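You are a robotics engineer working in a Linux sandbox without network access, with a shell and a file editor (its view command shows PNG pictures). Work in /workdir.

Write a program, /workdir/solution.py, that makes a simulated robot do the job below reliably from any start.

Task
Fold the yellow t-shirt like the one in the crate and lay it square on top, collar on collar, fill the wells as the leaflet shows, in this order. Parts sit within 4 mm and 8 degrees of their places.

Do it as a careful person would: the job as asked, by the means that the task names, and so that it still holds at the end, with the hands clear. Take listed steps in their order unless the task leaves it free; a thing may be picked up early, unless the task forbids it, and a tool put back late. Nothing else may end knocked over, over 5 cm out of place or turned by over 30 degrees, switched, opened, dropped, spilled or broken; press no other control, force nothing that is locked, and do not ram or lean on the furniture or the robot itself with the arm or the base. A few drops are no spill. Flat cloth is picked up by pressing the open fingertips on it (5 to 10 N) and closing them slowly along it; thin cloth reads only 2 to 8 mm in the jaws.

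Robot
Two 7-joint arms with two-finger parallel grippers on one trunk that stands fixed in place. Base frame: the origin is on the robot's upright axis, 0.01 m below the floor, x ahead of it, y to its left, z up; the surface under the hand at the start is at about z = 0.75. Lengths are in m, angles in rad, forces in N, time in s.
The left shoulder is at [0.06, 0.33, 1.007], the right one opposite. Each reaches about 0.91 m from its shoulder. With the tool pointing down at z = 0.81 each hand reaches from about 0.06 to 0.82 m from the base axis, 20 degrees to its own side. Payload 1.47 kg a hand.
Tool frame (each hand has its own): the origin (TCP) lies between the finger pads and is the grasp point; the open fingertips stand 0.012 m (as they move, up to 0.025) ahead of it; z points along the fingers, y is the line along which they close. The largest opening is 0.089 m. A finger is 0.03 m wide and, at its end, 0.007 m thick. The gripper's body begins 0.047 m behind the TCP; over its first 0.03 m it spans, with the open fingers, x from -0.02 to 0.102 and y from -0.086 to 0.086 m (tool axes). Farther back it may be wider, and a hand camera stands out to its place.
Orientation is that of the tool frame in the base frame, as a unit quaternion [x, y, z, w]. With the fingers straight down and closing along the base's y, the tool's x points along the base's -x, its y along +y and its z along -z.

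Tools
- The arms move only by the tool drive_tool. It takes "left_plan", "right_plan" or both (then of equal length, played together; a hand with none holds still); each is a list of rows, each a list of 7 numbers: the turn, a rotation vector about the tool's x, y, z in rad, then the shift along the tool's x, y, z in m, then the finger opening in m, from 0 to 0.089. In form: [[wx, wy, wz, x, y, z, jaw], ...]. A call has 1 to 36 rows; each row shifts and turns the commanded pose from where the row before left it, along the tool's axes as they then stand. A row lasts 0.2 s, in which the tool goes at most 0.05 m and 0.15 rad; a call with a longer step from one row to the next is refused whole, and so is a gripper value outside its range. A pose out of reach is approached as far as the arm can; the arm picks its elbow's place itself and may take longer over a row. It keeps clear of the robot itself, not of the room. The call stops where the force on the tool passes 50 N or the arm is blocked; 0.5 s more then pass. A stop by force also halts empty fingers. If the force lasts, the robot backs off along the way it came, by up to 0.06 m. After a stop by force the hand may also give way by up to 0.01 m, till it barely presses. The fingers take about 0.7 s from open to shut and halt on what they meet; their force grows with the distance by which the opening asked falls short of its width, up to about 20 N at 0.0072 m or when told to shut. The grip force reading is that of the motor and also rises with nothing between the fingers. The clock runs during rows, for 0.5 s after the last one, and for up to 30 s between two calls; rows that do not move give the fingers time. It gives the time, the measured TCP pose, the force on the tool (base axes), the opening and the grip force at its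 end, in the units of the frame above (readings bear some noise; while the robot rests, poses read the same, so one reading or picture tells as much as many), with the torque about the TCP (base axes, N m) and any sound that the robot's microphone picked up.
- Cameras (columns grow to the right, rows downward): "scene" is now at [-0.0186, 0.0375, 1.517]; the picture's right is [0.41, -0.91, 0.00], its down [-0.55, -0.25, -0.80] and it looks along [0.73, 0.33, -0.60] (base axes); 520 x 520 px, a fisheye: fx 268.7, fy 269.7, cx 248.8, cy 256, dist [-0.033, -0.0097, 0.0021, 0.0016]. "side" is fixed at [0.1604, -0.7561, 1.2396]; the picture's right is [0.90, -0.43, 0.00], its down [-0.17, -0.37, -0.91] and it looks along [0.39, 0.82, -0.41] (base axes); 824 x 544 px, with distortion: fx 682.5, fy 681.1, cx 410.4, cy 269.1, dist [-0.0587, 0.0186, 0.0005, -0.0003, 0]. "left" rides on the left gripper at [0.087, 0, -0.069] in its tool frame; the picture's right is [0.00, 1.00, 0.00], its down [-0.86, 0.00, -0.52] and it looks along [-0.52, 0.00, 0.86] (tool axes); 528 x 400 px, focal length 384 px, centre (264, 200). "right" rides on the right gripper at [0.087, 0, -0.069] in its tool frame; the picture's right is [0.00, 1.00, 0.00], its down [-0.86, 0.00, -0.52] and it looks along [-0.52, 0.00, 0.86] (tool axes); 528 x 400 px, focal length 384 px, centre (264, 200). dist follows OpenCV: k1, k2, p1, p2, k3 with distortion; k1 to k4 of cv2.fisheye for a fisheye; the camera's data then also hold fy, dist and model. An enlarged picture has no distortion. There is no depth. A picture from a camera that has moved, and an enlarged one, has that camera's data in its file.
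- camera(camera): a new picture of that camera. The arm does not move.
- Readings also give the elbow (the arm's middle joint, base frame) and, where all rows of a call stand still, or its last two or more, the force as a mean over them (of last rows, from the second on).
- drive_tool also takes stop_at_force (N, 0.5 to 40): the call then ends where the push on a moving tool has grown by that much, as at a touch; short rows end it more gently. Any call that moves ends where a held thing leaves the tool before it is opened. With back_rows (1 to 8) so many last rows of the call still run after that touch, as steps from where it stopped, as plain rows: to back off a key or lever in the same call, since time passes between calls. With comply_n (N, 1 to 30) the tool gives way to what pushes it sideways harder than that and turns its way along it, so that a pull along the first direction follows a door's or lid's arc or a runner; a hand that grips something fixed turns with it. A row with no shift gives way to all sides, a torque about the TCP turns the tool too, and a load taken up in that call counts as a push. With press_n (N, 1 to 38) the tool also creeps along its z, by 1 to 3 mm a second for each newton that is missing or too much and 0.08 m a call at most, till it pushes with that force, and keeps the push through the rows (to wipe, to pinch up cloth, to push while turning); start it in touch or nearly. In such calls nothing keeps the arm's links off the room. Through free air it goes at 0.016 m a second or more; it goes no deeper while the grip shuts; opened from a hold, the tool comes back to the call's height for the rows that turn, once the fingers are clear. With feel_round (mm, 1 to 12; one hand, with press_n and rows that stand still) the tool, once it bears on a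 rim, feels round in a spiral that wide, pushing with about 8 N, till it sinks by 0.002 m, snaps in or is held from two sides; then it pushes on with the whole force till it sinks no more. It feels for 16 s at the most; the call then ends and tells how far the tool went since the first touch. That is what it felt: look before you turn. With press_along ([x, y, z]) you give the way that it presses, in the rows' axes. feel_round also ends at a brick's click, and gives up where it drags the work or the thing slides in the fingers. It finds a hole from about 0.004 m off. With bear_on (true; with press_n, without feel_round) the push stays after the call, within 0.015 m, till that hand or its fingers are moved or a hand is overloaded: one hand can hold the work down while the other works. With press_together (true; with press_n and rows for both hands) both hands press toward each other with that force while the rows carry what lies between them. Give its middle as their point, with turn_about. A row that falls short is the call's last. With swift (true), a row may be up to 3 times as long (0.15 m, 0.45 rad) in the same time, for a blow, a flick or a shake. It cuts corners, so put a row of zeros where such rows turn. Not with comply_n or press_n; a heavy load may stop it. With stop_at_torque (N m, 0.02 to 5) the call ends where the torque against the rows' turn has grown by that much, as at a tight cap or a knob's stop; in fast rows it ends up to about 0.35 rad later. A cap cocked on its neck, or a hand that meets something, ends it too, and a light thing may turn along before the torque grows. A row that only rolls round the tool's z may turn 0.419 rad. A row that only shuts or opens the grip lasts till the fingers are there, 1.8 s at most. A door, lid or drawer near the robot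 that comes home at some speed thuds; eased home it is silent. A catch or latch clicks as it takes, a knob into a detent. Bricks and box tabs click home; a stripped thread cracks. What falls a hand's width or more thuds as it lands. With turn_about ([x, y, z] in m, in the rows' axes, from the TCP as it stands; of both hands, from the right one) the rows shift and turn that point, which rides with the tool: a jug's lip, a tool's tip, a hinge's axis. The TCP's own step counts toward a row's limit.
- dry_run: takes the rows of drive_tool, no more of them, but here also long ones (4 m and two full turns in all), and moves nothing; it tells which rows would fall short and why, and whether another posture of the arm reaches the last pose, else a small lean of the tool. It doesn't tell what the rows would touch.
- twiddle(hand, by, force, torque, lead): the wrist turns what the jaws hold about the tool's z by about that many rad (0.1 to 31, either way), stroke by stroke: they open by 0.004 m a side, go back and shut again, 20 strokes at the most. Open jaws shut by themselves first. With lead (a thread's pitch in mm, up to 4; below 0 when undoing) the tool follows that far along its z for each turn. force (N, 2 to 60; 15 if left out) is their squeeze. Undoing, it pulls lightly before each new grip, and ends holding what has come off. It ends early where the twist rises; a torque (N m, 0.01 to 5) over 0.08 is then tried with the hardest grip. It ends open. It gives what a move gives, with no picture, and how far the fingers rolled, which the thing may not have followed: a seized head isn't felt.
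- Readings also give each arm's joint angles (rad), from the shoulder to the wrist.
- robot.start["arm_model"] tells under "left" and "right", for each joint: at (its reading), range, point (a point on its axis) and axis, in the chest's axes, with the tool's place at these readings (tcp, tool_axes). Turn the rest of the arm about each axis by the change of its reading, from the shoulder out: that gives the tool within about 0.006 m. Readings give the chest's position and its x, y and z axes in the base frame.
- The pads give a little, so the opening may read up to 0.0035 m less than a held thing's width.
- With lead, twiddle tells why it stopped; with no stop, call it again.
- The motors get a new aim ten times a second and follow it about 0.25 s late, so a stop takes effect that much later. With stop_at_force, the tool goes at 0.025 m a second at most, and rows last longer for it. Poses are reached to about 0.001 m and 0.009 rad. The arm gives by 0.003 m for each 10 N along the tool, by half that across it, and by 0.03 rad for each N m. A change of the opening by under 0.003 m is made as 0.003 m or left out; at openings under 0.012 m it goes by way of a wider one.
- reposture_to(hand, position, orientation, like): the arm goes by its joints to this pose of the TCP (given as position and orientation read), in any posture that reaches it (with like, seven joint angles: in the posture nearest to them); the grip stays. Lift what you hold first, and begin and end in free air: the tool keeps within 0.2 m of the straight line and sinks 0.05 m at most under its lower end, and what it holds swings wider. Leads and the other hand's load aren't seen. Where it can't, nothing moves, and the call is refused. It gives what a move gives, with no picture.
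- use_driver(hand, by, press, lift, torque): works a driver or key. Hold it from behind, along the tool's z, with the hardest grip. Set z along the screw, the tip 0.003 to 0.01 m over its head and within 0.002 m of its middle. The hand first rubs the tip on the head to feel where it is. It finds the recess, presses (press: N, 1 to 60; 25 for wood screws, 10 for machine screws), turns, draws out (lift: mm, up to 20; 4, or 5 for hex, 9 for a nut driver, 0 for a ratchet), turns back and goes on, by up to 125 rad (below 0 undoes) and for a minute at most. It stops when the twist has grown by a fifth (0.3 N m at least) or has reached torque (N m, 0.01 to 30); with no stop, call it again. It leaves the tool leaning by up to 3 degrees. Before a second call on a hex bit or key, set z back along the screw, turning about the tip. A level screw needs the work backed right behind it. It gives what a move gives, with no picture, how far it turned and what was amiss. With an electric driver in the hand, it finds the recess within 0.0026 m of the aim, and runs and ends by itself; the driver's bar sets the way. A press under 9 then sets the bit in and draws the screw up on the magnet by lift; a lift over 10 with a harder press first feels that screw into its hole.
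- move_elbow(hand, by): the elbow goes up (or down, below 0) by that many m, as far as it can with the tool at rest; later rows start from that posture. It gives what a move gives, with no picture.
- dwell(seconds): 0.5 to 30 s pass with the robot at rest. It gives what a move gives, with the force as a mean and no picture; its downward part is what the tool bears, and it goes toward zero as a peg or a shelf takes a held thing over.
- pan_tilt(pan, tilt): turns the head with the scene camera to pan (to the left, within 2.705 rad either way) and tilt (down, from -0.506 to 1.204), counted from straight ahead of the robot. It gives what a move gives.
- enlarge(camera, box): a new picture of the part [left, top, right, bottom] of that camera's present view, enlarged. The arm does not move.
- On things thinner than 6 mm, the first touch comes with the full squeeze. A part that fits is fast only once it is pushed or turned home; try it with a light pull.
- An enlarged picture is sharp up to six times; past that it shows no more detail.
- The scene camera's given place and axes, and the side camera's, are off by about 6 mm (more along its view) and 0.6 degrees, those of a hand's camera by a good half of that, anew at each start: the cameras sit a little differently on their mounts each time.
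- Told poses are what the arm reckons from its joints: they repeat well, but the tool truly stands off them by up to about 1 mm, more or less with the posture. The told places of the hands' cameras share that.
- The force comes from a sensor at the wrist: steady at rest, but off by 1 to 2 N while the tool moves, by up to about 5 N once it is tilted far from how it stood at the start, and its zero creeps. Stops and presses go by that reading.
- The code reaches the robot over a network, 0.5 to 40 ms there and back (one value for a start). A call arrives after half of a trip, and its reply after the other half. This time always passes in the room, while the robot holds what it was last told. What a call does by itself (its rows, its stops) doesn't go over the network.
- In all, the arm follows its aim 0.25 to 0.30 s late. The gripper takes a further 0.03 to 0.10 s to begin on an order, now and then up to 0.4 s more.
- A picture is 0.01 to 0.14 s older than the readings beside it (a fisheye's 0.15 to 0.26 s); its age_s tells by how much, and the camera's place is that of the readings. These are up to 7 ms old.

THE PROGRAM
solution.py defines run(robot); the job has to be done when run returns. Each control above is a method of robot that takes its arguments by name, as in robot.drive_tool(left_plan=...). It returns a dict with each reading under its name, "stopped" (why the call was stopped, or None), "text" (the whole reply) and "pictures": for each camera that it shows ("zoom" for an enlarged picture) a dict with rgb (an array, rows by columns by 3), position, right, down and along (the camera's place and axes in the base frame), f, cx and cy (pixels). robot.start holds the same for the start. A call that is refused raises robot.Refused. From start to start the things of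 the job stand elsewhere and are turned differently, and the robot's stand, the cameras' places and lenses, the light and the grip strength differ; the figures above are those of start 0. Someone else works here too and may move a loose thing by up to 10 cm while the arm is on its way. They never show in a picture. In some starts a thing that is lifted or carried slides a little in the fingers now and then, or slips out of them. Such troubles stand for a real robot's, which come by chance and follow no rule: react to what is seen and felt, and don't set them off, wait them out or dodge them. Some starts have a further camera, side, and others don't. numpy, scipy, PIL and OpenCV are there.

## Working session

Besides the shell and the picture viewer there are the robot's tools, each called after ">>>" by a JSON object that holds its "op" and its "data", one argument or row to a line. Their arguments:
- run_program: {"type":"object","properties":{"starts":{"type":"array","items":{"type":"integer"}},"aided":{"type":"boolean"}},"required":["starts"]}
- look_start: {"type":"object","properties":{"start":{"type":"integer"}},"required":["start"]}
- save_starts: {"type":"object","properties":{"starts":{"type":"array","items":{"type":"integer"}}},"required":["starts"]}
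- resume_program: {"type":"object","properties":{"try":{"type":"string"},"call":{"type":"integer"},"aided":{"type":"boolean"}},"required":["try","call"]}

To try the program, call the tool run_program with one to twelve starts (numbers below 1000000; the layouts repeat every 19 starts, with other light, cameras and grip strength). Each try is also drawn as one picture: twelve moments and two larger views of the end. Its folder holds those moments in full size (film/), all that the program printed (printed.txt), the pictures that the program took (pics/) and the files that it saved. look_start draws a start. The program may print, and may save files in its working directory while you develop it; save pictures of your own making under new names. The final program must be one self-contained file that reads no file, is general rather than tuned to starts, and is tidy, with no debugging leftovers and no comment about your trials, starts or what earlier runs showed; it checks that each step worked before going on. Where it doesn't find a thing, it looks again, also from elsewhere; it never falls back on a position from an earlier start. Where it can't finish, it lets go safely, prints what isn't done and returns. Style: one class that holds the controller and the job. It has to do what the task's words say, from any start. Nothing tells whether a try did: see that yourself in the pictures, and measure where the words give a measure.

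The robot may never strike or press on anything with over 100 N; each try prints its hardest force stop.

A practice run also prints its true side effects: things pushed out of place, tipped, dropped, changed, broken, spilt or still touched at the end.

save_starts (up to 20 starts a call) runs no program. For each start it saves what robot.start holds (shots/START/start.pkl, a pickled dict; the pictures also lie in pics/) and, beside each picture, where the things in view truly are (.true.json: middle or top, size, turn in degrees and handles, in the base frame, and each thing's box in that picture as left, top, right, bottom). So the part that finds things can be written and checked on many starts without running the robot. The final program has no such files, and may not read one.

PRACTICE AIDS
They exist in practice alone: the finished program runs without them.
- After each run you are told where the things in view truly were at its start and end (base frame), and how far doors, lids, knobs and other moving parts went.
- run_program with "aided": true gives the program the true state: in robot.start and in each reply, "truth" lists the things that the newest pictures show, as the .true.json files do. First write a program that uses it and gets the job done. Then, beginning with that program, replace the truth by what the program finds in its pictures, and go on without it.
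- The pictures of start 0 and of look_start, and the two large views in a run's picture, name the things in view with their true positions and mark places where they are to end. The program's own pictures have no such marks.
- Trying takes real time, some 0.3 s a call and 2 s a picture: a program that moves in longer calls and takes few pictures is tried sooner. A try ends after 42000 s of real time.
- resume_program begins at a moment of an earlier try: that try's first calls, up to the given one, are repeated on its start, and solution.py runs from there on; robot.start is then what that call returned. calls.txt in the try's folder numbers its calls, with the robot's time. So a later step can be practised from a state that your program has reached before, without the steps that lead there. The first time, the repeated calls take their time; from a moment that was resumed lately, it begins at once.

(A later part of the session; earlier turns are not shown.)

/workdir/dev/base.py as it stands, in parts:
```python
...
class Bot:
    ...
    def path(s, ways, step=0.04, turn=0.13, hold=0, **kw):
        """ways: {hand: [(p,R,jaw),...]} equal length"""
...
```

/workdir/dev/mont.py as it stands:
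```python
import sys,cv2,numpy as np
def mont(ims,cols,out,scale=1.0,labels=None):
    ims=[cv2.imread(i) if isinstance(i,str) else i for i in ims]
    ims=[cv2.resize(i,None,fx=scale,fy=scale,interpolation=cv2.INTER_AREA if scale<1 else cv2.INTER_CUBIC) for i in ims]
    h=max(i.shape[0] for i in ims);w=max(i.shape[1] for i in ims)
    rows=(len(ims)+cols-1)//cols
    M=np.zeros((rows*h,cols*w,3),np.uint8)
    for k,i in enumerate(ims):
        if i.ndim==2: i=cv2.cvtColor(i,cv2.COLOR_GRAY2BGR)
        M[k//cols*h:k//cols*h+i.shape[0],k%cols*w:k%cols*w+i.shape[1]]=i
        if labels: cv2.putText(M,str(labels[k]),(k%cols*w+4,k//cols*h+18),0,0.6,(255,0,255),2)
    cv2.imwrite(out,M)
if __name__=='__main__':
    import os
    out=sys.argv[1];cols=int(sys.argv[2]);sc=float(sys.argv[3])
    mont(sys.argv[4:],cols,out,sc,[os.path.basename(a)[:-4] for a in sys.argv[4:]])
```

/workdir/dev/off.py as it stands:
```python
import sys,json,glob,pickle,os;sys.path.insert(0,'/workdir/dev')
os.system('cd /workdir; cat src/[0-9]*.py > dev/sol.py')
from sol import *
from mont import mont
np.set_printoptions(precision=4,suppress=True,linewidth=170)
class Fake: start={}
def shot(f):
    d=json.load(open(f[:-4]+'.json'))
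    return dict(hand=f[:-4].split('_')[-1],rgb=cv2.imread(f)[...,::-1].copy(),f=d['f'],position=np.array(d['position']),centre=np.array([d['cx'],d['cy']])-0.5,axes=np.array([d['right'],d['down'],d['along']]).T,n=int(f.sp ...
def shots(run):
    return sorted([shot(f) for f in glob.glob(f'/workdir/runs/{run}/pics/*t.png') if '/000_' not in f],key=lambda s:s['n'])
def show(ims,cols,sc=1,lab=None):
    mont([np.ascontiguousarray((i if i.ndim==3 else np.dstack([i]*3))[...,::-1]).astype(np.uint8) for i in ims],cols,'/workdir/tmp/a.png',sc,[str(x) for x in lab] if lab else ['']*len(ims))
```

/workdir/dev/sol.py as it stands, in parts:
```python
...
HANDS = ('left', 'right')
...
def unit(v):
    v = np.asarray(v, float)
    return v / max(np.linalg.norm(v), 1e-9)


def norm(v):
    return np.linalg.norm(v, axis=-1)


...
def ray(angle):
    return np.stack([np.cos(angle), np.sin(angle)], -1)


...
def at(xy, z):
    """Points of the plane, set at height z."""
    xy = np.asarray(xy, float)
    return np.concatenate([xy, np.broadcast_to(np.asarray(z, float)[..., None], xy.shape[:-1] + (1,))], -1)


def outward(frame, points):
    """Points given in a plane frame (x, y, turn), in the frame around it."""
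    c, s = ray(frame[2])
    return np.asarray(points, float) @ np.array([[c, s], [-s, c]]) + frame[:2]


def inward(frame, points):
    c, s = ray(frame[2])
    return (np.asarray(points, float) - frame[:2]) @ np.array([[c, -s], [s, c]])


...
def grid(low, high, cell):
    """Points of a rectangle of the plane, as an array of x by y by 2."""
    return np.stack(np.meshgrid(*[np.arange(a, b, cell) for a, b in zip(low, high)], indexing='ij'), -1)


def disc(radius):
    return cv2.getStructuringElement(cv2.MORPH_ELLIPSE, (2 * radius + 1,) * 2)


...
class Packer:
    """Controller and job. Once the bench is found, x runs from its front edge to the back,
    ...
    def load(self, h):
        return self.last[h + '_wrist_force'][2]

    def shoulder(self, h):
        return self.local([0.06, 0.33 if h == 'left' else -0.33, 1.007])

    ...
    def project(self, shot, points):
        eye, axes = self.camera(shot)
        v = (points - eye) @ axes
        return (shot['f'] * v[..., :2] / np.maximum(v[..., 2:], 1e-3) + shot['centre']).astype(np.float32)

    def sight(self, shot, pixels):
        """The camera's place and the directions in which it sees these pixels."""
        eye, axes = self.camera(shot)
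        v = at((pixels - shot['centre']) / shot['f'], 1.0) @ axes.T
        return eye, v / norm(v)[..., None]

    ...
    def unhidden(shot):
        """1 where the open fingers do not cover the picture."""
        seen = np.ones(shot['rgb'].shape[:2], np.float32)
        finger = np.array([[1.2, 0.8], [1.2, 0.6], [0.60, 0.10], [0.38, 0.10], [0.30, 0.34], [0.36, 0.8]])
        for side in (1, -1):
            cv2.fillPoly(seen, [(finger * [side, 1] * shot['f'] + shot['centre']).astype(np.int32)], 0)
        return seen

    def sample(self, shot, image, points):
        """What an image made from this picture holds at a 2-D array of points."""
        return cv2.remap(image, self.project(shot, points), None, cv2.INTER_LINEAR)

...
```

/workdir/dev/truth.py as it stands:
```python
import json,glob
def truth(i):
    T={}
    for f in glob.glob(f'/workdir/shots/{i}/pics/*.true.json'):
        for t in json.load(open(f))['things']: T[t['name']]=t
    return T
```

View /workdir/tmp/a.png

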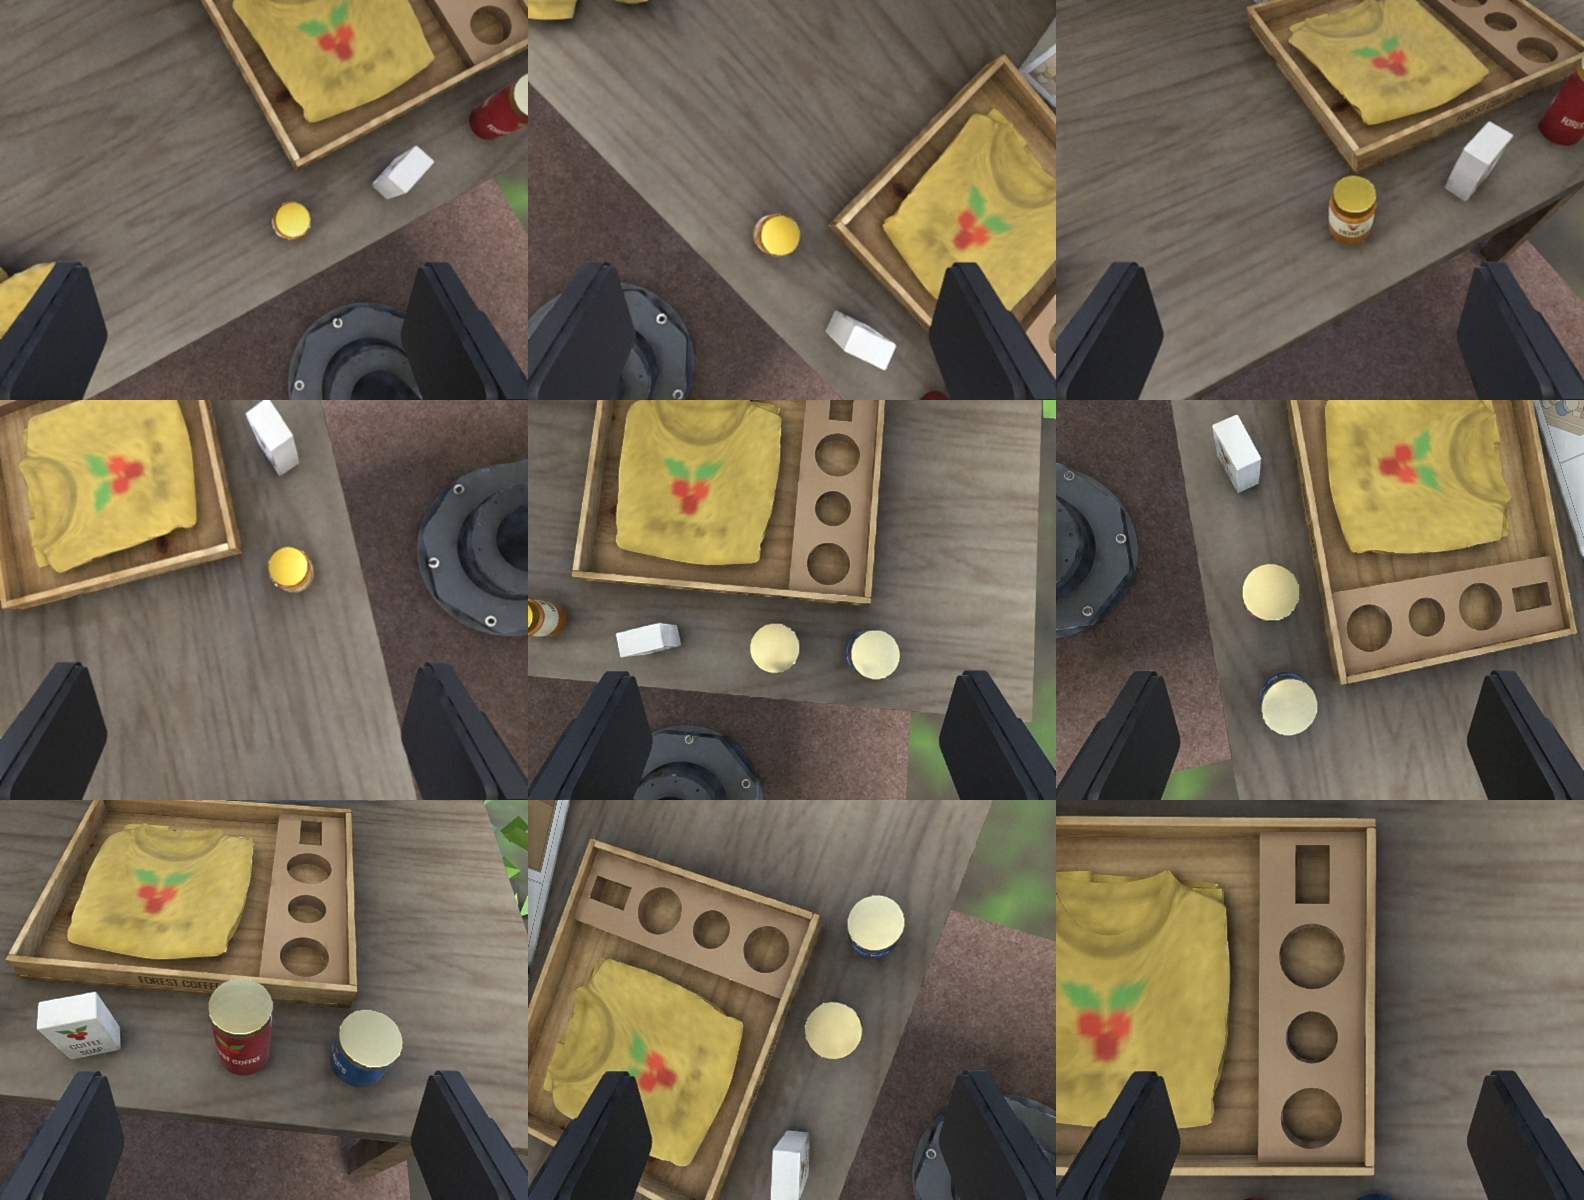

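>>> {"op": "save_starts", "data": {
  "starts": [100,101,102,103,104,105,106,107,108,109,110,111,112,113,114,115,116,117,118,119]
}}

```text
shots/100: start.pkl, pics/000_scene.true.json, pics/000_right.true.json, pics/000_left.true.json, pics/000_side.true.json
shots/101: start.pkl, pics/000_scene.true.json, pics/000_right.true.json, pics/000_left.true.json, pics/000_side.true.json
shots/102: start.pkl, pics/000_scene.true.json, pics/000_right.true.json, pics/000_left.true.json, pics/000_side.true.json
shots/103: start.pkl, pics/000_scene.true.json, pics/000_right.true.json, pics/000_left.true.json, pics/000_side.true.json
shots/104: start.pkl, pics/000_scene.true.json, pics/000_right.true.json, pics/000_left.true.json, pics/000_side.true.json
shots/105: start.pkl, pics/000_scene.true.json, pics/000_right.true.json, pics/000_left.true.json, pics/000_side.true.json
shots/106: start.pkl, pics/000_scene.true.json, pics/000_right.true.json, pics/000_left.true.json, pics/000_side.true.json
shots/107: start.pkl, pics/000_scene.true.json, pics/000_right.true.json, pics/000_left.true.json, pics/000_side.true.json
shots/108: start.pkl, pics/000_scene.true.json, pics/000_right.true.json, pics/000_left.true.json, pics/000_side.true.json
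shots/109: start.pkl, pics/000_scene.true.json, pics/000_right.true.json, pics/000_left.true.json, pics/000_side.true.json
shots/110: start.pkl, pics/000_scene.true.json, pics/000_right.true.json, pics/000_left.true.json, pics/000_side.true.json
shots/111: start.pkl, pics/000_scene.true.json, pics/000_right.true.json, pics/000_left.true.json, pics/000_side.true.json
shots/112: start.pkl, pics/000_scene.true.json, pics/000_right.true.json, pics/000_left.true.json, pics/000_side.true.json
shots/113: start.pkl, pics/000_scene.true.json, pics/000_right.true.json, pics/000_left.true.json, pics/000_side.true.json
shots/114: start.pkl, pics/000_scene.true.json, pics/000_right.true.json, pics/000_left.true.json, pics/000_side.true.json
shots/115: start.pkl, pics/000_scene.true.json, pics/000_right.true.json, pics/000_left.true.json, pics/000_side.true.json
shots/116: start.pkl, pics/000_scene.true.json, pics/000_right.true.json, pics/000_left.true.json, pics/000_side.true.json
shots/117: start.pkl, pics/000_scene.true.json, pics/000_right.true.json, pics/000_left.true.json, pics/000_side.true.json
shots/118: start.pkl, pics/000_scene.true.json, pics/000_right.true.json, pics/000_left.true.json, pics/000_side.true.json
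shots/119: start.pkl, pics/000_scene.true.json, pics/000_right.true.json, pics/000_left.true.json, pics/000_side.true.json
```

>>> {"op": "save_starts", "data": {
  "starts": [120,121,122,123,124,125,126,127,128,129,130,131,132,133,134,135,136,137,138,139]
}}

```text
shots/120: start.pkl, pics/000_scene.true.json, pics/000_right.true.json, pics/000_left.true.json, pics/000_side.true.json
shots/121: start.pkl, pics/000_scene.true.json, pics/000_right.true.json, pics/000_left.true.json, pics/000_side.true.json
shots/122: start.pkl, pics/000_scene.true.json, pics/000_right.true.json, pics/000_left.true.json, pics/000_side.true.json
shots/123: start.pkl, pics/000_scene.true.json, pics/000_right.true.json, pics/000_left.true.json, pics/000_side.true.json
shots/124: start.pkl, pics/000_scene.true.json, pics/000_right.true.json, pics/000_left.true.json, pics/000_side.true.json
shots/125: start.pkl, pics/000_scene.true.json, pics/000_right.true.json, pics/000_left.true.json, pics/000_side.true.json
shots/126: start.pkl, pics/000_scene.true.json, pics/000_right.true.json, pics/000_left.true.json, pics/000_side.true.json
shots/127: start.pkl, pics/000_scene.true.json, pics/000_right.true.json, pics/000_left.true.json, pics/000_side.true.json
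shots/128: start.pkl, pics/000_scene.true.json, pics/000_right.true.json, pics/000_left.true.json, pics/000_side.true.json
shots/129: start.pkl, pics/000_scene.true.json, pics/000_right.true.json, pics/000_left.true.json, pics/000_side.true.json
shots/130: start.pkl, pics/000_scene.true.json, pics/000_right.true.json, pics/000_left.true.json, pics/000_side.true.json
shots/131: start.pkl, pics/000_scene.true.json, pics/000_right.true.json, pics/000_left.true.json, pics/000_side.true.json
shots/132: start.pkl, pics/000_scene.true.json, pics/000_right.true.json, pics/000_left.true.json, pics/000_side.true.json
shots/133: start.pkl, pics/000_scene.true.json, pics/000_right.true.json, pics/000_left.true.json, pics/000_side.true.json
shots/134: start.pkl, pics/000_scene.true.json, pics/000_right.true.json, pics/000_left.true.json, pics/000_side.true.json
shots/135: start.pkl, pics/000_scene.true.json, pics/000_right.true.json, pics/000_left.true.json, pics/000_side.true.json
shots/136: start.pkl, pics/000_scene.true.json, pics/000_right.true.json, pics/000_left.true.json, pics/000_side.true.json
shots/137: start.pkl, pics/000_scene.true.json, pics/000_right.true.json, pics/000_left.true.json, pics/000_side.true.json
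shots/138: start.pkl, pics/000_scene.true.json, pics/000_right.true.json, pics/000_left.true.json, pics/000_side.true.json
shots/139: start.pkl, pics/000_scene.true.json, pics/000_right.true.json, pics/000_left.true.json, pics/000_side.true.json
```

```bash
cd /workdir && cat > tmp/v.py <<'E'
import sys;sys.path.insert(0,'dev')
from off import *
from truth import truth
rows=[]
for s in list(range(20))+list(range(100,140)):
    T=truth(s)
    if 'gift crate' not in T: rows.append((s%19,s,'no crate'));continue
    c=T['gift crate'];a=np.radians(c['yaw']+90);F=np.array([*c['centre'][:2],a]);F[:2]=outward(F,[-0.29,0.185])
    f=lambda p:'(%d,%d)'%tuple(np.round(100*inward(F,np.array(p[:2]))))
    rows.append((s%19,s,'mid%s a%d'%(f([0.06,0]),np.degrees(a))+(' '+' '.join(n[0]+f(T[n]['centre']) for n in ['yellow t-shirt','coffee tin','honey jar','nut tin','soap carton'] if n in T)+' sy%d'%(T['soap carton']['yaw']-c['yaw'] if 'soap carton' in T else 999) if 100<=s<119 else '')))
last=None
for l,s,t in sorted(rows):
    print(('\nL%d: '%l if l!=last else ' | ')+str(s),t,end='');last=l
E
python3 tmp/v.py
```

```text
L0: 0 no crate | 19 mid(-32,-9) a5 | 114 mid(-32,-9) a5 y(25,48) c(6,-25) h(10,6) n(7,-36) s(17,-50) sy-2 | 133 mid(-32,-9) a5
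L1: 1 mid(-33,-33) a5 | 115 mid(-33,-33) a5 y(24,39) c(8,-30) h(17,12) n(4,-43) s(9,-20) sy-89 | 134 no crate
L2: 2 mid(-40,0) a1 | 116 no crate | 135 mid(-40,0) a1
L3: 3 mid(-42,3) a-1 | 117 no crate | 136 mid(-42,3) a-1
L4: 4 mid(-43,-20) a40 | 118 mid(-43,0) a40 y(19,44) c(16,-47) h(15,4) n(7,-27) s(6,0) sy96 | 137 no crate
L5: 5 mid(-35,13) a3 | 100 mid(-35,13) a3 y(15,50) c(8,-22) h(7,-2) n(16,-43) s(6,-13) sy19 | 119 no crate | 138 mid(-35,13) a3
L6: 6 mid(-44,23) a-2 | 101 no crate | 120 no crate | 139 mid(-44,23) a-2
L7: 7 mid(-36,5) a2 | 102 mid(-36,5) a2 y(26,44) c(6,-29) h(12,9) n(8,-44) s(8,-22) sy192 | 121 mid(-36,5) a2
L8: 8 mid(-36,1) a-1 | 103 mid(-36,1) a-1 y(25,45) c(9,-2) h(6,-30) n(8,-44) s(9,-10) sy-43 | 122 mid(-36,1) a-1
L9: 9 no crate | 104 mid(-33,-15) a-3 y(21,51) c(4,-26) h(5,3) n(16,-49) s(9,-7) sy146 | 123 mid(-33,-15) a-3
L10: 10 mid(-36,7) a3 | 105 mid(-36,7) a3 y(19,39) c(12,7) h(3,-4) n(8,-44) s(9,-13) sy109 | 124 no crate
L11: 11 mid(-37,0) a-4 | 106 no crate | 125 mid(-37,0) a-4
L12: 12 mid(-40,-3) a0 | 107 no crate | 126 mid(-40,-3) a0
L13: 13 mid(-33,4) a-5 | 108 mid(-33,4) a-5 y(25,41) c(9,-17) h(6,-6) n(5,-31) s(7,5) sy195 | 127 mid(-33,4) a-5
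L14: 14 mid(-37,-1) a-2 | 109 mid(-37,-1) a-2 y(18,39) c(5,-26) h(13,16) n(15,-44) s(5,-14) sy177 | 128 mid(-37,-1) a-2
L15: 15 mid(-38,5) a6 | 110 no crate | 129 mid(-38,5) a6
L16: 16 mid(-39,1) a-6 | 111 no crate | 130 mid(-39,1) a-6
L17: 17 no crate | 112 mid(-35,-17) a2 y(24,47) c(8,-25) h(18,10) n(6,-9) s(15,-43) sy247 | 131 mid(-35,-17) a2
L18: 18 mid(-42,2) a-5 | 113 mid(-42,2) a-5 y(25,45) c(9,-24) h(7,2) n(8,-43) s(6,-12) sy152 | 132 no crate
```

```bash
cd /workdir && cat > tmp/v.py <<'E'
import sys;sys.path.insert(0,'dev')
from off import *
from truth import truth
from collections import defaultdict
G=defaultdict(list)
for s in list(range(20))+list(range(100,140)):
    G[s%19].append((s,truth(s)))
for l in sorted(G):
    ref=max(G[l],key=lambda x:len(x[1]))
    out=[]
    for s,T in G[l]:
        d=[np.round(np.subtract(T[n]['centre'][:2],ref[1][n]['centre'][:2])*100).astype(int).tolist() for n in T if n in ref[1]]
        if np.abs(d).max()>0 if d else True: out.append((s,d))
    if out: print(l,ref[0],out)
for s in (4,118,137,6,2,3,11,12,15,16):
    T=truth(s)
    if s in (4,118,137): print(s,{n[:3]:(T[n]['centre'][:2],T[n].get('yaw')) for n in T});continue
    c=T['gift crate'];a=np.radians(c['yaw']+90);F=np.array([*c['centre'][:2],a]);F[:2]=outward(F,[-0.29,0.185])
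    f=lambda p:'(%d,%d)'%tuple(np.round(100*inward(F,np.array(p[:2]))))
    print(s,' '.join(n[0]+f(T[n]['centre']) for n in ['yellow t-shirt','coffee tin','honey jar','nut tin','soap carton'] if n in T))
E
python3 tmp/v.py; python3 dev/mont.py tmp/a.png 4 0.75 shots/4/pics/000_scene.png shots/118/pics/000_scene.png shots/137/pics/000_scene.png runs/016_start23/pics/000_scene.png
```

```text
4 4 [(118, [[13, -16], [13, -16], [13, -15], [13, -15], [13, -15], [13, -15], [13, -15]]), (137, [[13, -16], [13, -16], [13, -15], [13, -15], [13, -15]])]
4 {'yel': ([0.124, 0.891], None), 'cof': ([0.687, 0.169], 116.0), 'hon': ([0.347, 0.557], 33.0), 'nut': ([0.485, 0.266], 122.0), 'soa': ([0.307, 0.471], 46.0), 'fol': ([0.567, 0.509], -51.0), 'gif': ([0.601, 0.472], -50.0)}
118 {'yel': ([0.252, 0.736], None), 'cof': ([0.815, 0.014], 116.0), 'hon': ([0.475, 0.403], 33.0), 'nut': ([0.612, 0.112], 122.0), 'soa': ([0.434, 0.317], 46.0), 'fol': ([0.695, 0.355], -51.0), 'gif': ([0.728, 0.318], -50.0)}
137 {'yel': ([0.252, 0.736], None), 'cof': ([0.815, 0.014], 116.0), 'hon': ([0.475, 0.403], 33.0), 'nut': ([0.612, 0.112], 122.0), 'soa': ([0.434, 0.317], 46.0)}
6 y(20,51) c(7,-23) h(18,10) n(8,-44) s(8,-15)
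2 y(15,45) c(7,-26) h(8,4) n(8,-38) s(7,-11)
3 y(26,46) c(7,-25) h(7,5) n(15,-45) s(8,-9)
11 y(25,46) c(3,-26) h(8,4) n(5,-35) s(8,-6)
12 y(16,41) c(8,-26) h(9,-14) n(7,-43) s(10,-6)
15 y(25,47) c(6,-25) h(8,-6) n(6,-39) s(10,-13)
16 y(25,51) c(5,-20) h(8,-3) n(9,-37) s(9,-12)
```

View /workdir/tmp/a.png

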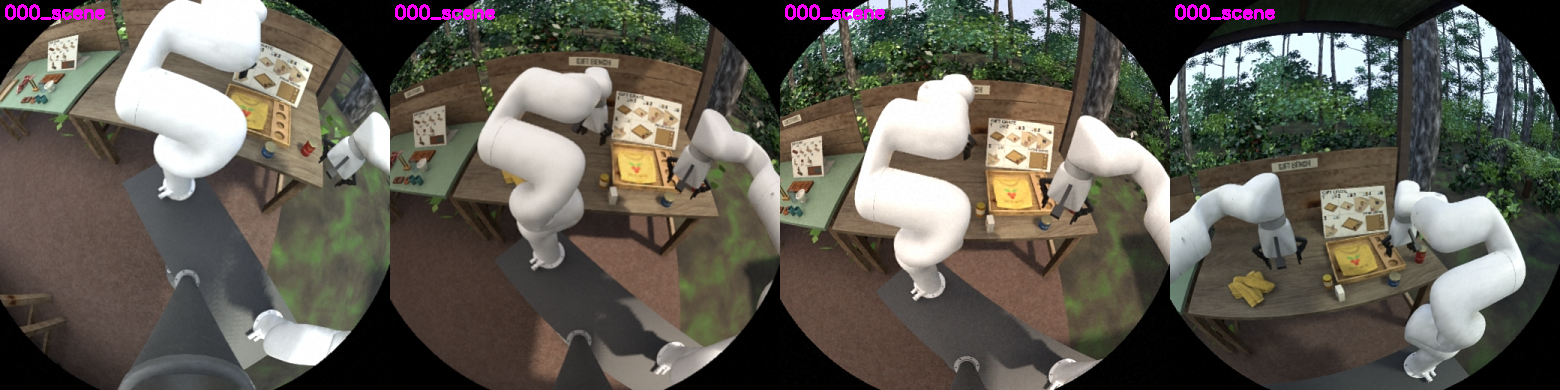

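```bash
cd /workdir
cat > src/22_cal.py <<'E'

    def triangulate(self, shots, pixels, valid):
        """Where features (pixels per picture) lie, and by what angles their lines of sight miss them."""
        eyes, lines = map(np.array, zip(*(self.sight(s, p) for s, p in zip(shots, pixels))))
        across = (np.eye(3) - lines[..., None] * lines[..., None, :]) * valid[..., None, None]
        points = np.linalg.solve(across.sum(0), np.einsum('snij,sj->ni', across, eyes)[..., None])[..., 0]
        away = points - eyes[:, None]
        return points, np.einsum('snij,snj->sni', across, away / norm(away)[..., None])[valid]

    def calibrate(self, h, shots, middle):
        """Work out how a hand's camera sits on its mount. Gives the height at which it sees the bench top."""
        cell = 0.0012
        XY = grid(middle - 0.3, middle + 0.3, cell)
        maps, seen = [], []
        for shot in shots:
            grey = np.log(self.sample(shot, shot['rgb'], at(XY, 0.01)).sum(-1, dtype=np.float32) + 30)
            grey = cv2.GaussianBlur(grey, (0, 0), 1.0) - cv2.GaussianBlur(grey, (0, 0), 5)
            grey /= np.sqrt(cv2.GaussianBlur(grey ** 2, (0, 0), 8)) + 0.01
            maps.append(np.clip(128 + 50 * grey, 0, 255).astype(np.uint8))
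            seen.append(cv2.erode((self.sample(shot, self.unhidden(shot), at(XY, 0.01)) > 0.99).astype(np.uint8), disc(16)))
        first = cv2.goodFeaturesToTrack(maps[0], 700, 0.02, 10, mask=seen[0], blockSize=11)
        tracks, valid = [], []
        for image, shown in zip(maps, seen):
            there, found, error = cv2.calcOpticalFlowPyrLK(maps[0], image, first, None, winSize=(23, 23), maxLevel=2)
            back = cv2.calcOpticalFlowPyrLK(image, maps[0], there, None, winSize=(23, 23), maxLevel=2)[0]
            shown = cv2.remap(shown, there, None, cv2.INTER_NEAREST)
            valid.append(((found > 0) & (shown > 0) & (error < 22) & (norm(back - first) < 0.4))[:, 0])
            tracks.append(XY[0, 0] + cell * there[:, 0, ::-1])
        keep = np.sum(valid, 0) >= 3
        if keep.sum() < 25:
            raise RuntimeError('the %s camera shows too little detail' % h)
        valid = np.array(valid)[:, keep]
        pixels = [self.project(shot, at(track[keep], 0.01)) for shot, track in zip(shots, tracks)]
        scatter = np.array([0.004] * 3 + [0.007] * 3)

        def misses(x):
            self.mount[h] = x * scatter
            return np.concatenate([self.triangulate(shots, pixels, valid)[1].ravel() / 0.0005, 0.5 * x])

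        misses(least_squares(misses, np.zeros(6), loss='soft_l1', diff_step=0.01).x)
        heights = self.triangulate(shots, pixels, valid)[0][:, 2]
        crowd = (abs(heights - heights[:, None]) < 0.002).sum(1)
        lowest = heights[crowd > 0.5 * crowd.max()].min()
        self.dbg = heights, self.triangulate(shots, pixels, valid)[1], valid
        return np.median(heights[abs(heights - lowest - 0.001) < 0.004])
E
cat > tmp/v.py <<'E'
import sys;sys.path.insert(0,'dev')
from off import *
from truth import truth
import time
for s in (2,6,7,10):
    D=pickle.load(open(f'runs/017_start{s}/d.pkl','rb'));b=Packer(Fake);F=D['F'];T=truth(s)
    for h in HANDS:
        t = outward(F, [-0.15, -0.08] if h == 'right' else [-0.15, 0.25]); sh = b.shoulder(h)[:2]; t = sh + unit(t - sh) * min(norm(t - sh), 0.62)
        t0=time.time();z=b.calibrate(h,D[h],t)
        H,m,v=b.dbg
        print(s,h,round(z+0.745,4),T['gift crate']['foot_top_z'][0],b.mount[h]*1000,v.sum(1),round(np.median(norm(m))*384,2),(abs(H-z)<0.002).sum(),round(time.time()-t0,1))
E
python3 tmp/v.py
```

```text
2 left 0.7361 0.737 [ 2.145   2.9912  4.9488 -1.0624  0.8797  0.1421] [255 230 208 220] 0.14 188 0.3
2 right 0.7381 0.737 [ -3.9465  -0.3426   2.0304  -4.6787   8.4655 -24.8906] [221 203 150 175] 0.44 64 0.2
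6 left 0.737 0.735 [ 1.7036  2.5257 -2.4682 -1.2172  5.2233 18.8863] [204 174 181 180] 0.35 168 0.2
6 right 0.7352 0.735 [ 0.125   1.112   0.697  -4.1214 -0.8367 -2.8769] [239 198 155 212] 0.23 69 0.2
7 left 0.7498 0.748 [-2.2933 -1.9758  5.8451 -3.4198  4.5168  4.6209] [265 246 218 225] 0.26 182 0.2
7 right 0.749 0.748 [-2.1001  0.8954  9.1561 -2.941  -0.1141 -7.5662] [184 149 130 160] 0.15 77 0.2
10 left 0.7464 0.746 [-0.4802  2.898   1.6004  3.614   7.8881 -1.1033] [262 240 195 213] 0.16 174 0.2
10 right 0.7459 0.746 [ -3.5249   2.5854 -10.3603  -7.7302   1.2603 -11.1482] [240 216 187 192] 0.25 102 0.2
```

```bash
cd /workdir && sed -i "s/, loss='soft_l1', diff_step=0.01)/, loss='soft_l1')/" src/22_cal.py && python3 tmp/v.py; cat runs/017_start2/calls.txt | sed -n 1,200p | cut -c1-150 | tail -42; cat runs/017_start2/pics/$(ls runs/017_start2/pics | grep 'right.json' | tail -1)
```

```text
2 left 0.7361 0.737 [ 2.145   2.9912  4.949  -1.0624  0.8798  0.1423] [255 230 208 220] 0.14 188 0.2
2 right 0.7381 0.737 [ -3.9467  -0.343    2.0315  -4.6795   8.466  -24.889 ] [221 203 150 175] 0.44 64 0.2
6 left 0.737 0.735 [ 1.7033  2.5257 -2.468  -1.2172  5.2239 18.8863] [204 174 181 180] 0.35 168 0.2
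6 right 0.7352 0.735 [ 0.125   1.1124  0.6962 -4.1206 -0.8367 -2.8755] [239 198 155 212] 0.23 69 0.2
7 left 0.7498 0.748 [-2.2935 -1.9762  5.8455 -3.4206  4.5172  4.6215] [265 246 218 225] 0.26 182 0.2
7 right 0.749 0.748 [-2.1001  0.8949  9.1562 -2.9419 -0.1142 -7.5663] [184 149 130 160] 0.15 77 0.2
10 left 0.7464 0.746 [-0.4805  2.8982  1.6011  3.6145  7.8888 -1.1019] [262 240 195 213] 0.16 174 0.2
10 right 0.7459 0.746 [ -3.5251   2.5856 -10.3605  -7.7297   1.2608 -11.1468] [240 216 187 192] 0.25 102 0.2
1 3.3 s reposture_to
2 7.2 s reposture_to
3 8.7 s drive_tool
4 9.5 s drive_tool
5 9.5 s camera
6 10.9 s drive_tool
7 12.2 s drive_tool
8 13.0 s drive_tool
9 13.0 s camera
10 14.5 s drive_tool
11 15.2 s drive_tool
12 15.2 s camera
13 17.3 s drive_tool
14 18.1 s drive_tool
15 18.1 s camera
16 20.2 s drive_tool
17 21.8 s drive_tool
18 21.8 s camera
19 24.3 s drive_tool
20 25.7 s drive_tool
21 26.4 s drive_tool
22 26.4 s camera
23 27.8 s drive_tool
24 28.5 s drive_tool
25 28.6 s camera
26 30.5 s drive_tool
27 31.2 s drive_tool
28 31.2 s camera
29 32.8 s drive_tool
30 33.5 s drive_tool
31 33.5 s camera
32 35.2 s drive_tool
33 36.0 s drive_tool
34 36.0 s camera
35 38.5 s drive_tool
36 38.5 s dry_run
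37 38.5 s dry_run
{"position": [0.7585, -0.3122, 1.1053], "right": [0.0242, -0.9997, 0.0021], "down": [-0.9997, -0.0242, -0.0028], "along": [0.0028, -0.002, -1.0], "f": 384.1, "cx": 264.0, "cy": 200.0, "age_s": 0.038}
```

```bash
cd /workdir && grep -L '"dist"' shots/*/pics/000_{left,right}.json | wc -l; cat > tmp/v.py <<'E'
import sys;sys.path.insert(0,'dev')
from off import *
from truth import truth
for s in (2,6,7,10):
    D=pickle.load(open(f'runs/017_start{s}/d.pkl','rb'));b=Packer(Fake);F=D['F'];T=truth(s)
    for h in HANDS:
        t = outward(F, [-0.15, -0.08] if h == 'right' else [-0.15, 0.25]); sh = b.shoulder(h)[:2]; t = sh + unit(t - sh) * min(norm(t - sh), 0.62)
        o=b.triangulate;K={}
        def tri(sh,p,v): K.update(p=p,v=v);return o(sh,p,v)
        b.triangulate=tri;z=b.calibrate(h,D[h],t);b.triangulate=o
        sc=np.array([0.004]*3+[0.007]*3);c=D[h][0]['centre'];f=D[h][0]['f']
        def fun(x,mode):
            b.mount[h]=x[:6]*sc
            P=[(p.astype(float)-c)/f for p in K['p']]
            if mode==0: P=[p*(1+0.01*x[6]+0.01*x[7]*(p**2).sum(-1,keepdims=True))+0.01*x[8:10] for p in P]
            else: P=[outward(np.array([0,0,0.01*x[6+i]]),p) for i,p in enumerate(P)]
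            K['m']=o(D[h],[p*f+c for p in P],K['v'])[1]
            return np.r_[K['m'].ravel()/0.0005,0.5*x]
        for mode in (0,):
            x=least_squares(fun,np.zeros(10),loss='soft_l1',args=(mode,)).x
            print(s,h,f,mode,np.round(x[:6]*sc*1000,1),np.round(x[6:],2),round(np.median(norm(K['m']))*384,2))
E
python3 tmp/v.py
```

```text
120
2 left 384.1 0 [ 2.4  3.3 -3.1 -1.7  0.3  1.8] [-2.66 -4.07 -0.   -0.15] 0.13
2 right 384.1 0 [  -16.8    29.6 -1038.3     4.6     0.7   384.6] [-95.37  -5.27   0.37  -1.74] 0.09
6 left 384.1 0 [  4.2   1.5 -26.    3.8   9.4  21.3] [-5.25 -9.75 -0.96  0.71] 0.3
6 right 384.1 0 [ -0.4   0.5 -24.2   2.4   0.3  -5. ] [ -8.67 -11.58  -0.01   0.73] 0.21
7 left 384.1 0 [-1.  -1.7 -4.6 -4.4  7.8  7.8] [-3.68 -5.17 -0.65 -0.17] 0.23
7 right 384.1 0 [-2.6  1.8  1.4 -5.2 -0.1 -7.7] [-2.06 -3.77  0.13 -0.44] 0.15
10 left 384.1 0 [ 0.1  3.1 -3.   3.3  9.7  0.3] [-0.79 -3.12 -0.33 -0.06] 0.14
10 right 384.1 0 [ -3.7   2.2 -15.2  -6.6   1.2 -11.6] [-2.75 -1.43  0.04  0.17] 0.24
```

```bash
cd /workdir && cat > tmp/v.py <<'E'
import sys;sys.path.insert(0,'dev')
from off import *
ims=[]
for s,h in ((2,'right'),(6,'left')):
    D=pickle.load(open(f'runs/017_start{s}/d.pkl','rb'));b=Packer(Fake);F=D['F']
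    t = outward(F, [-0.15, -0.08] if h == 'right' else [-0.15, 0.25]); sh = b.shoulder(h)[:2]; t = sh + unit(t - sh) * min(norm(t - sh), 0.62)
    o=b.triangulate;K={}
    def tri(sh,p,v): K.update(p=p,v=v);return o(sh,p,v)
    b.triangulate=tri;z=b.calibrate(h,D[h],t);P=o(D[h],K['p'],K['v'])[0]
    for sh,p,v in zip(D[h],K['p'],K['v']):
        im=sh['rgb'].copy();q=b.project(sh,P)
        for a,c in zip(p[v],q[v]):
            cv2.line(im,tuple(a.astype(int)),tuple((a+20*(c-a)).astype(int)),(255,255,255),1);cv2.circle(im,tuple(a.astype(int)),1,(255,0,0),-1)
        ims.append(im)
show(ims,4,0.9)
E
python3 tmp/v.py
```

```text
(no output)
```

View /workdir/tmp/a.png

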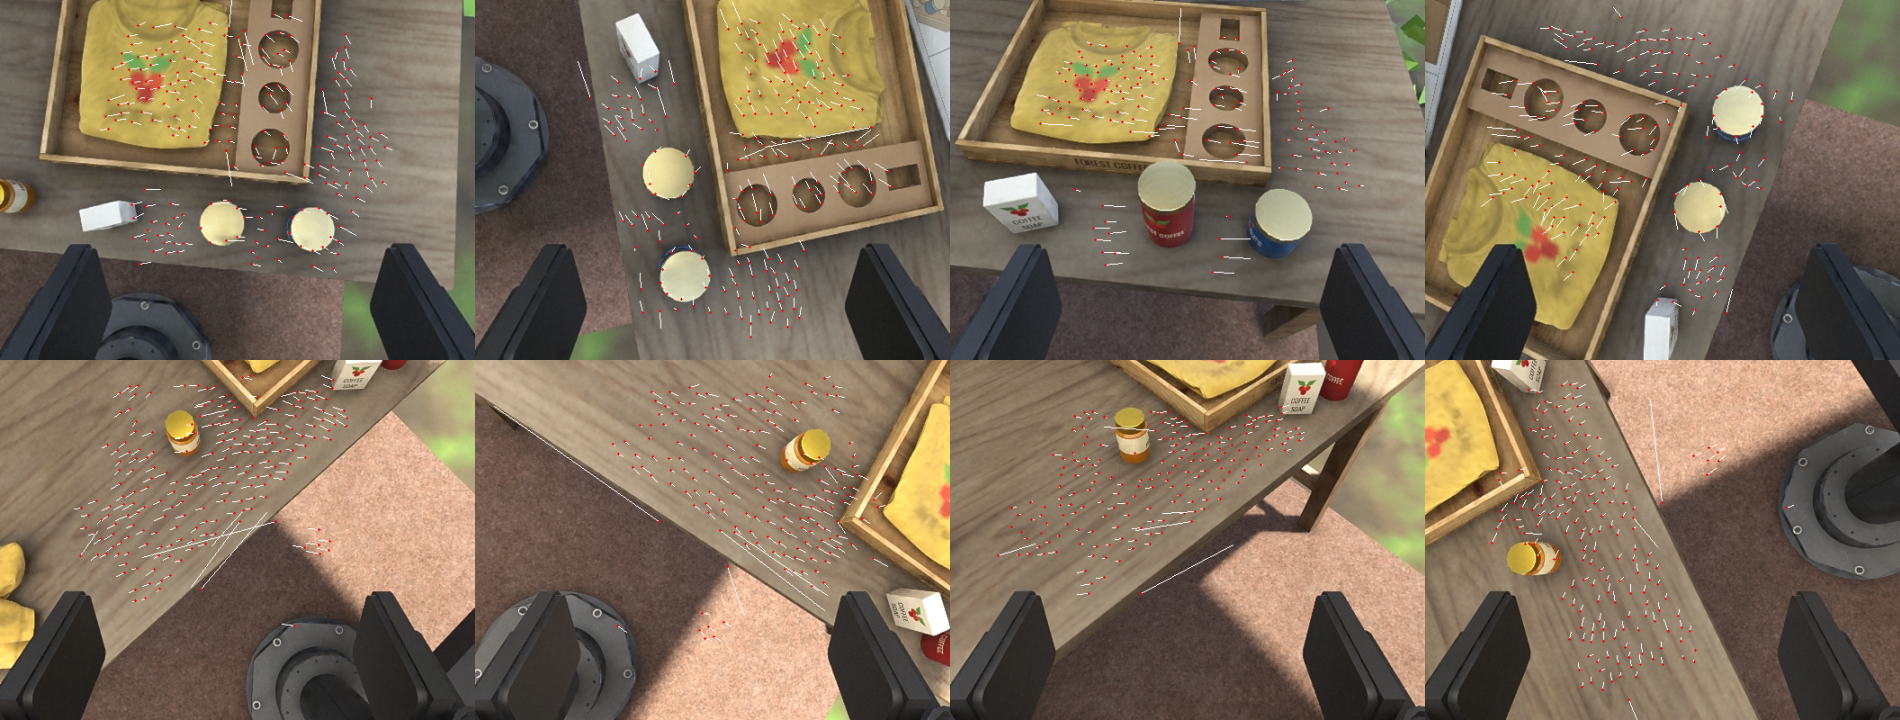

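```bash
cd /workdir && python3 - <<'E'
s=open('src/22_cal.py').read()
s=s.replace("def triangulate(self, shots, pixels, valid):","def triangulate(self, shots, pixels, valid, slack):")
s=s.replace("        across = (np.eye","        eyes = eyes + slack\n        across = (np.eye")
a=s.index("        scatter =");b=s.index("        crowd =")
s=s[:a]+'''        scatter = np.array([0.004] * 3 + [0.006] * 3 + [0.0008] * 3 * len(shots))

        def scene(x):
            self.mount[h], slack = np.split(x * scatter, [6])
            return self.triangulate(shots, pixels, valid, slack.reshape(-1, 3))

        best = least_squares(lambda x: np.append(scene(x)[1] / 0.0007, x), 0 * scatter, loss='soft_l1', f_scale=1.5).x
        heights = scene(best)[0][:, 2]
'''+s[b:]
s=s.replace("self.dbg = heights, self.triangulate(shots, pixels, valid)[1], valid","self.dbg = heights, scene(best)[1], valid")
open('src/22_cal.py','w').write(s)
E
cat >> dev/off.py <<'E'
from truth import truth
def cal17(s):
    D=pickle.load(open(f'/workdir/runs/017_start{s}/d.pkl','rb'));b=Packer(Fake);F=D['F'];T=truth(s);Z=[]
    for h in HANDS:
        t = outward(F, [-0.15, -0.08] if h == 'right' else [-0.15, 0.25]); sh = b.shoulder(h)[:2]; t = sh + unit(t - sh) * min(norm(t - sh), 0.62)
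        Z.append(b.calibrate(h,D[h],t))
    b.origin[2]+=np.mean(Z)
    return b,D,T,Z
E
cat > tmp/v.py <<'E'
import sys;sys.path.insert(0,'dev')
from off import *
ims=[]
for s in (2,6,7,10):
    b,D,T,Z=cal17(s);c=T['gift crate'];print(s,np.array(Z)+0.745,c['foot_top_z'][0],b.mount['left']*1000,b.mount['right']*1000)
    F=np.array([*c['centre'][:2],np.radians(c['yaw']+90)])
    XY=outward(F,grid([-0.17,-0.2],[0.17,-0.07],0.0004)[::-1,::-1])
    ims.append(b.sample(D['wells'][0],D['wells'][0]['rgb'],at(XY,0.028)))
show(ims,4,1)
E
python3 tmp/v.py
```

```text
2 [0.7362 0.7362] 0.737 [ 2.2747  2.592   1.1112 -1.8349  0.6114 -3.7306] [-2.0041  0.4775 -0.3503 -3.0103  4.7329 -0.0058]
6 [0.7364 0.7341] 0.735 [ 1.2205  2.6724 -1.402  -0.8207  6.0803 -2.7345] [ 0.1346  2.0321  0.7777 -2.2159 -0.8427 11.6056]
7 [0.7499 0.749 ] 0.748 [-2.9415 -2.3721  0.5613 -4.299   5.9147 -1.5723] [-2.3117  0.285   2.102  -4.2775  0.4047  0.3042]
10 [0.7467 0.7444] 0.746 [-0.9716  2.6706  0.202   3.2062  8.9701  0.1636] [-3.5011  3.1155 -1.5253 -6.3463  1.369   3.5857]
```

View /workdir/tmp/a.png

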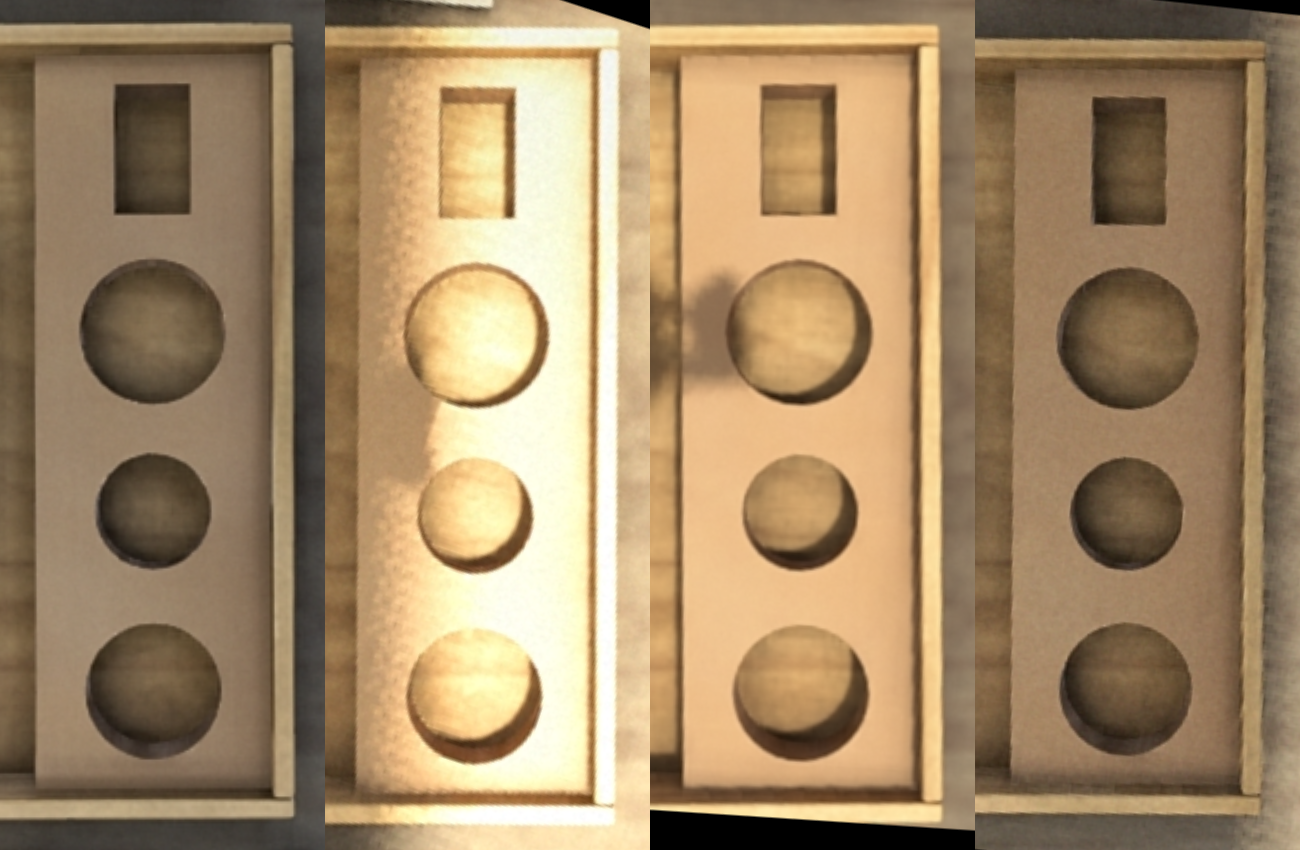

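```bash
cd /workdir && cat > tmp/v.py <<'E'
import sys;sys.path.insert(0,'dev')
from off import *
from collections import Counter
print(Counter((n,tuple(t['size'])) for s in list(range(20))+list(range(100,140)) for n,t in truth(s).items() if 'size' in t))
ims=[]
for s in (10,2):
    b,D,T,Z=cal17(s);c=T['gift crate']
    F=np.array([*c['centre'][:2],np.radians(c['yaw']+90)])
    XY=outward(F,grid([-0.17,-0.2],[0.17,-0.07],0.0008)[::-1,::-1])
    for sh in D['right']+D['wells']:
        print(s,sh['hand'],sh['position'],sh['f']);ims.append(b.sample(sh,sh['rgb'],at(XY,0.028)))
show(ims,10,1)
E
python3 tmp/v.py; tail -8 runs/017_start10/calls.txt;  cat runs/017_start10/pics/$(ls runs/017_start10/pics | grep 'right.json' | tail -1)
```

```text
Counter({('coffee tin', (0.052, 0.052, 0.095)): 60, ('honey jar', (0.044, 0.044, 0.065)): 60, ('nut tin', (0.056, 0.056, 0.056)): 60, ('soap carton', (0.05, 0.028, 0.07)): 60, ('folded yellow t-shirt', (0.215, 0.244, 0.021)): 46, ('gift crate', (0.37, 0.31, 0.036)): 44})
10 right [ 0.5326 -0.3207  1.243 ] 384.1
10 right [ 0.4953 -0.3219  1.1859] 384.1
10 right [ 0.3644 -0.3246  1.1033] 384.1
10 right [ 0.4932 -0.3224  1.1854] 384.1
10 right [ 0.7377 -0.3672  1.1036] 384.1
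2 right [ 0.5563 -0.2738  1.2432] 384.1
2 right [ 0.5172 -0.2781  1.1868] 384.1
2 right [ 0.3891 -0.2906  1.1041] 384.1
2 right [ 0.5165 -0.2773  1.1868] 384.1
2 right [ 0.7585 -0.3122  1.1053] 384.1
30 38.0 s drive_tool
31 38.0 s camera
32 39.4 s drive_tool
33 40.2 s drive_tool
34 40.2 s camera
35 41.5 s drive_tool
36 41.5 s dry_run
37 41.5 s dry_run
{"position": [0.7377, -0.3672, 1.1036], "right": [-0.0496, -0.9988, -0.0036], "down": [-0.9988, 0.0495, 0.003], "along": [-0.0028, 0.0038, -1.0], "f": 384.1, "cx": 264.0, "cy": 200.0, "age_s": 0.037}
```

View /workdir/tmp/a.png

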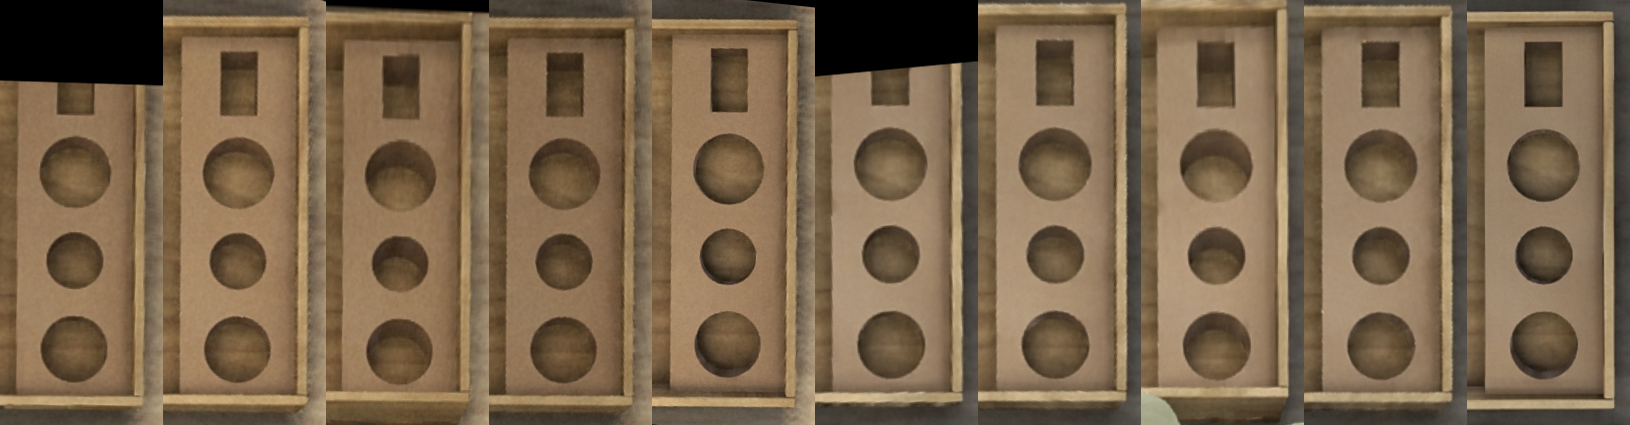

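```bash
cd /workdir && grep -ho '"f": [0-9.]*' shots/*/pics/000_{left,right}.json | sort | uniq -c; cat > tmp/v.py <<'E'
import sys;sys.path.insert(0,'dev')
from off import *
ims=[]
for s in (10,):
    b,D,T,Z=cal17(s);c=T['gift crate']
    F=np.array([*c['centre'][:2],np.radians(c['yaw']+90)])
    for sh in [D['left'][0],D['left'][3],D['right'][0],D['right'][2]]:
        im=sh['rgb'].copy()
        cv2.polylines(im,[(16*b.project(sh,at(outward(F,np.array([[1,1],[1,-1],[-1,-1],[-1,1]])*[.155,.185]),0.036))).astype(np.int32)],True,(0,255,255),1,cv2.LINE_AA,4)
        for n in ('coffee tin','honey jar','nut tin'):
            t=T[n];cv2.polylines(im,[(16*b.project(sh,at(t['centre'][:2]+t['size'][0]/2*ray(np.arange(0,6.28,.2)),t['size'][2]))).astype(np.int32)],True,(0,255,255),1,cv2.LINE_AA,4)
        ims.append(im)
show(ims,2,1.3)
E
python3 tmp/v.py
```

```text
    120 "f": 384.1
```

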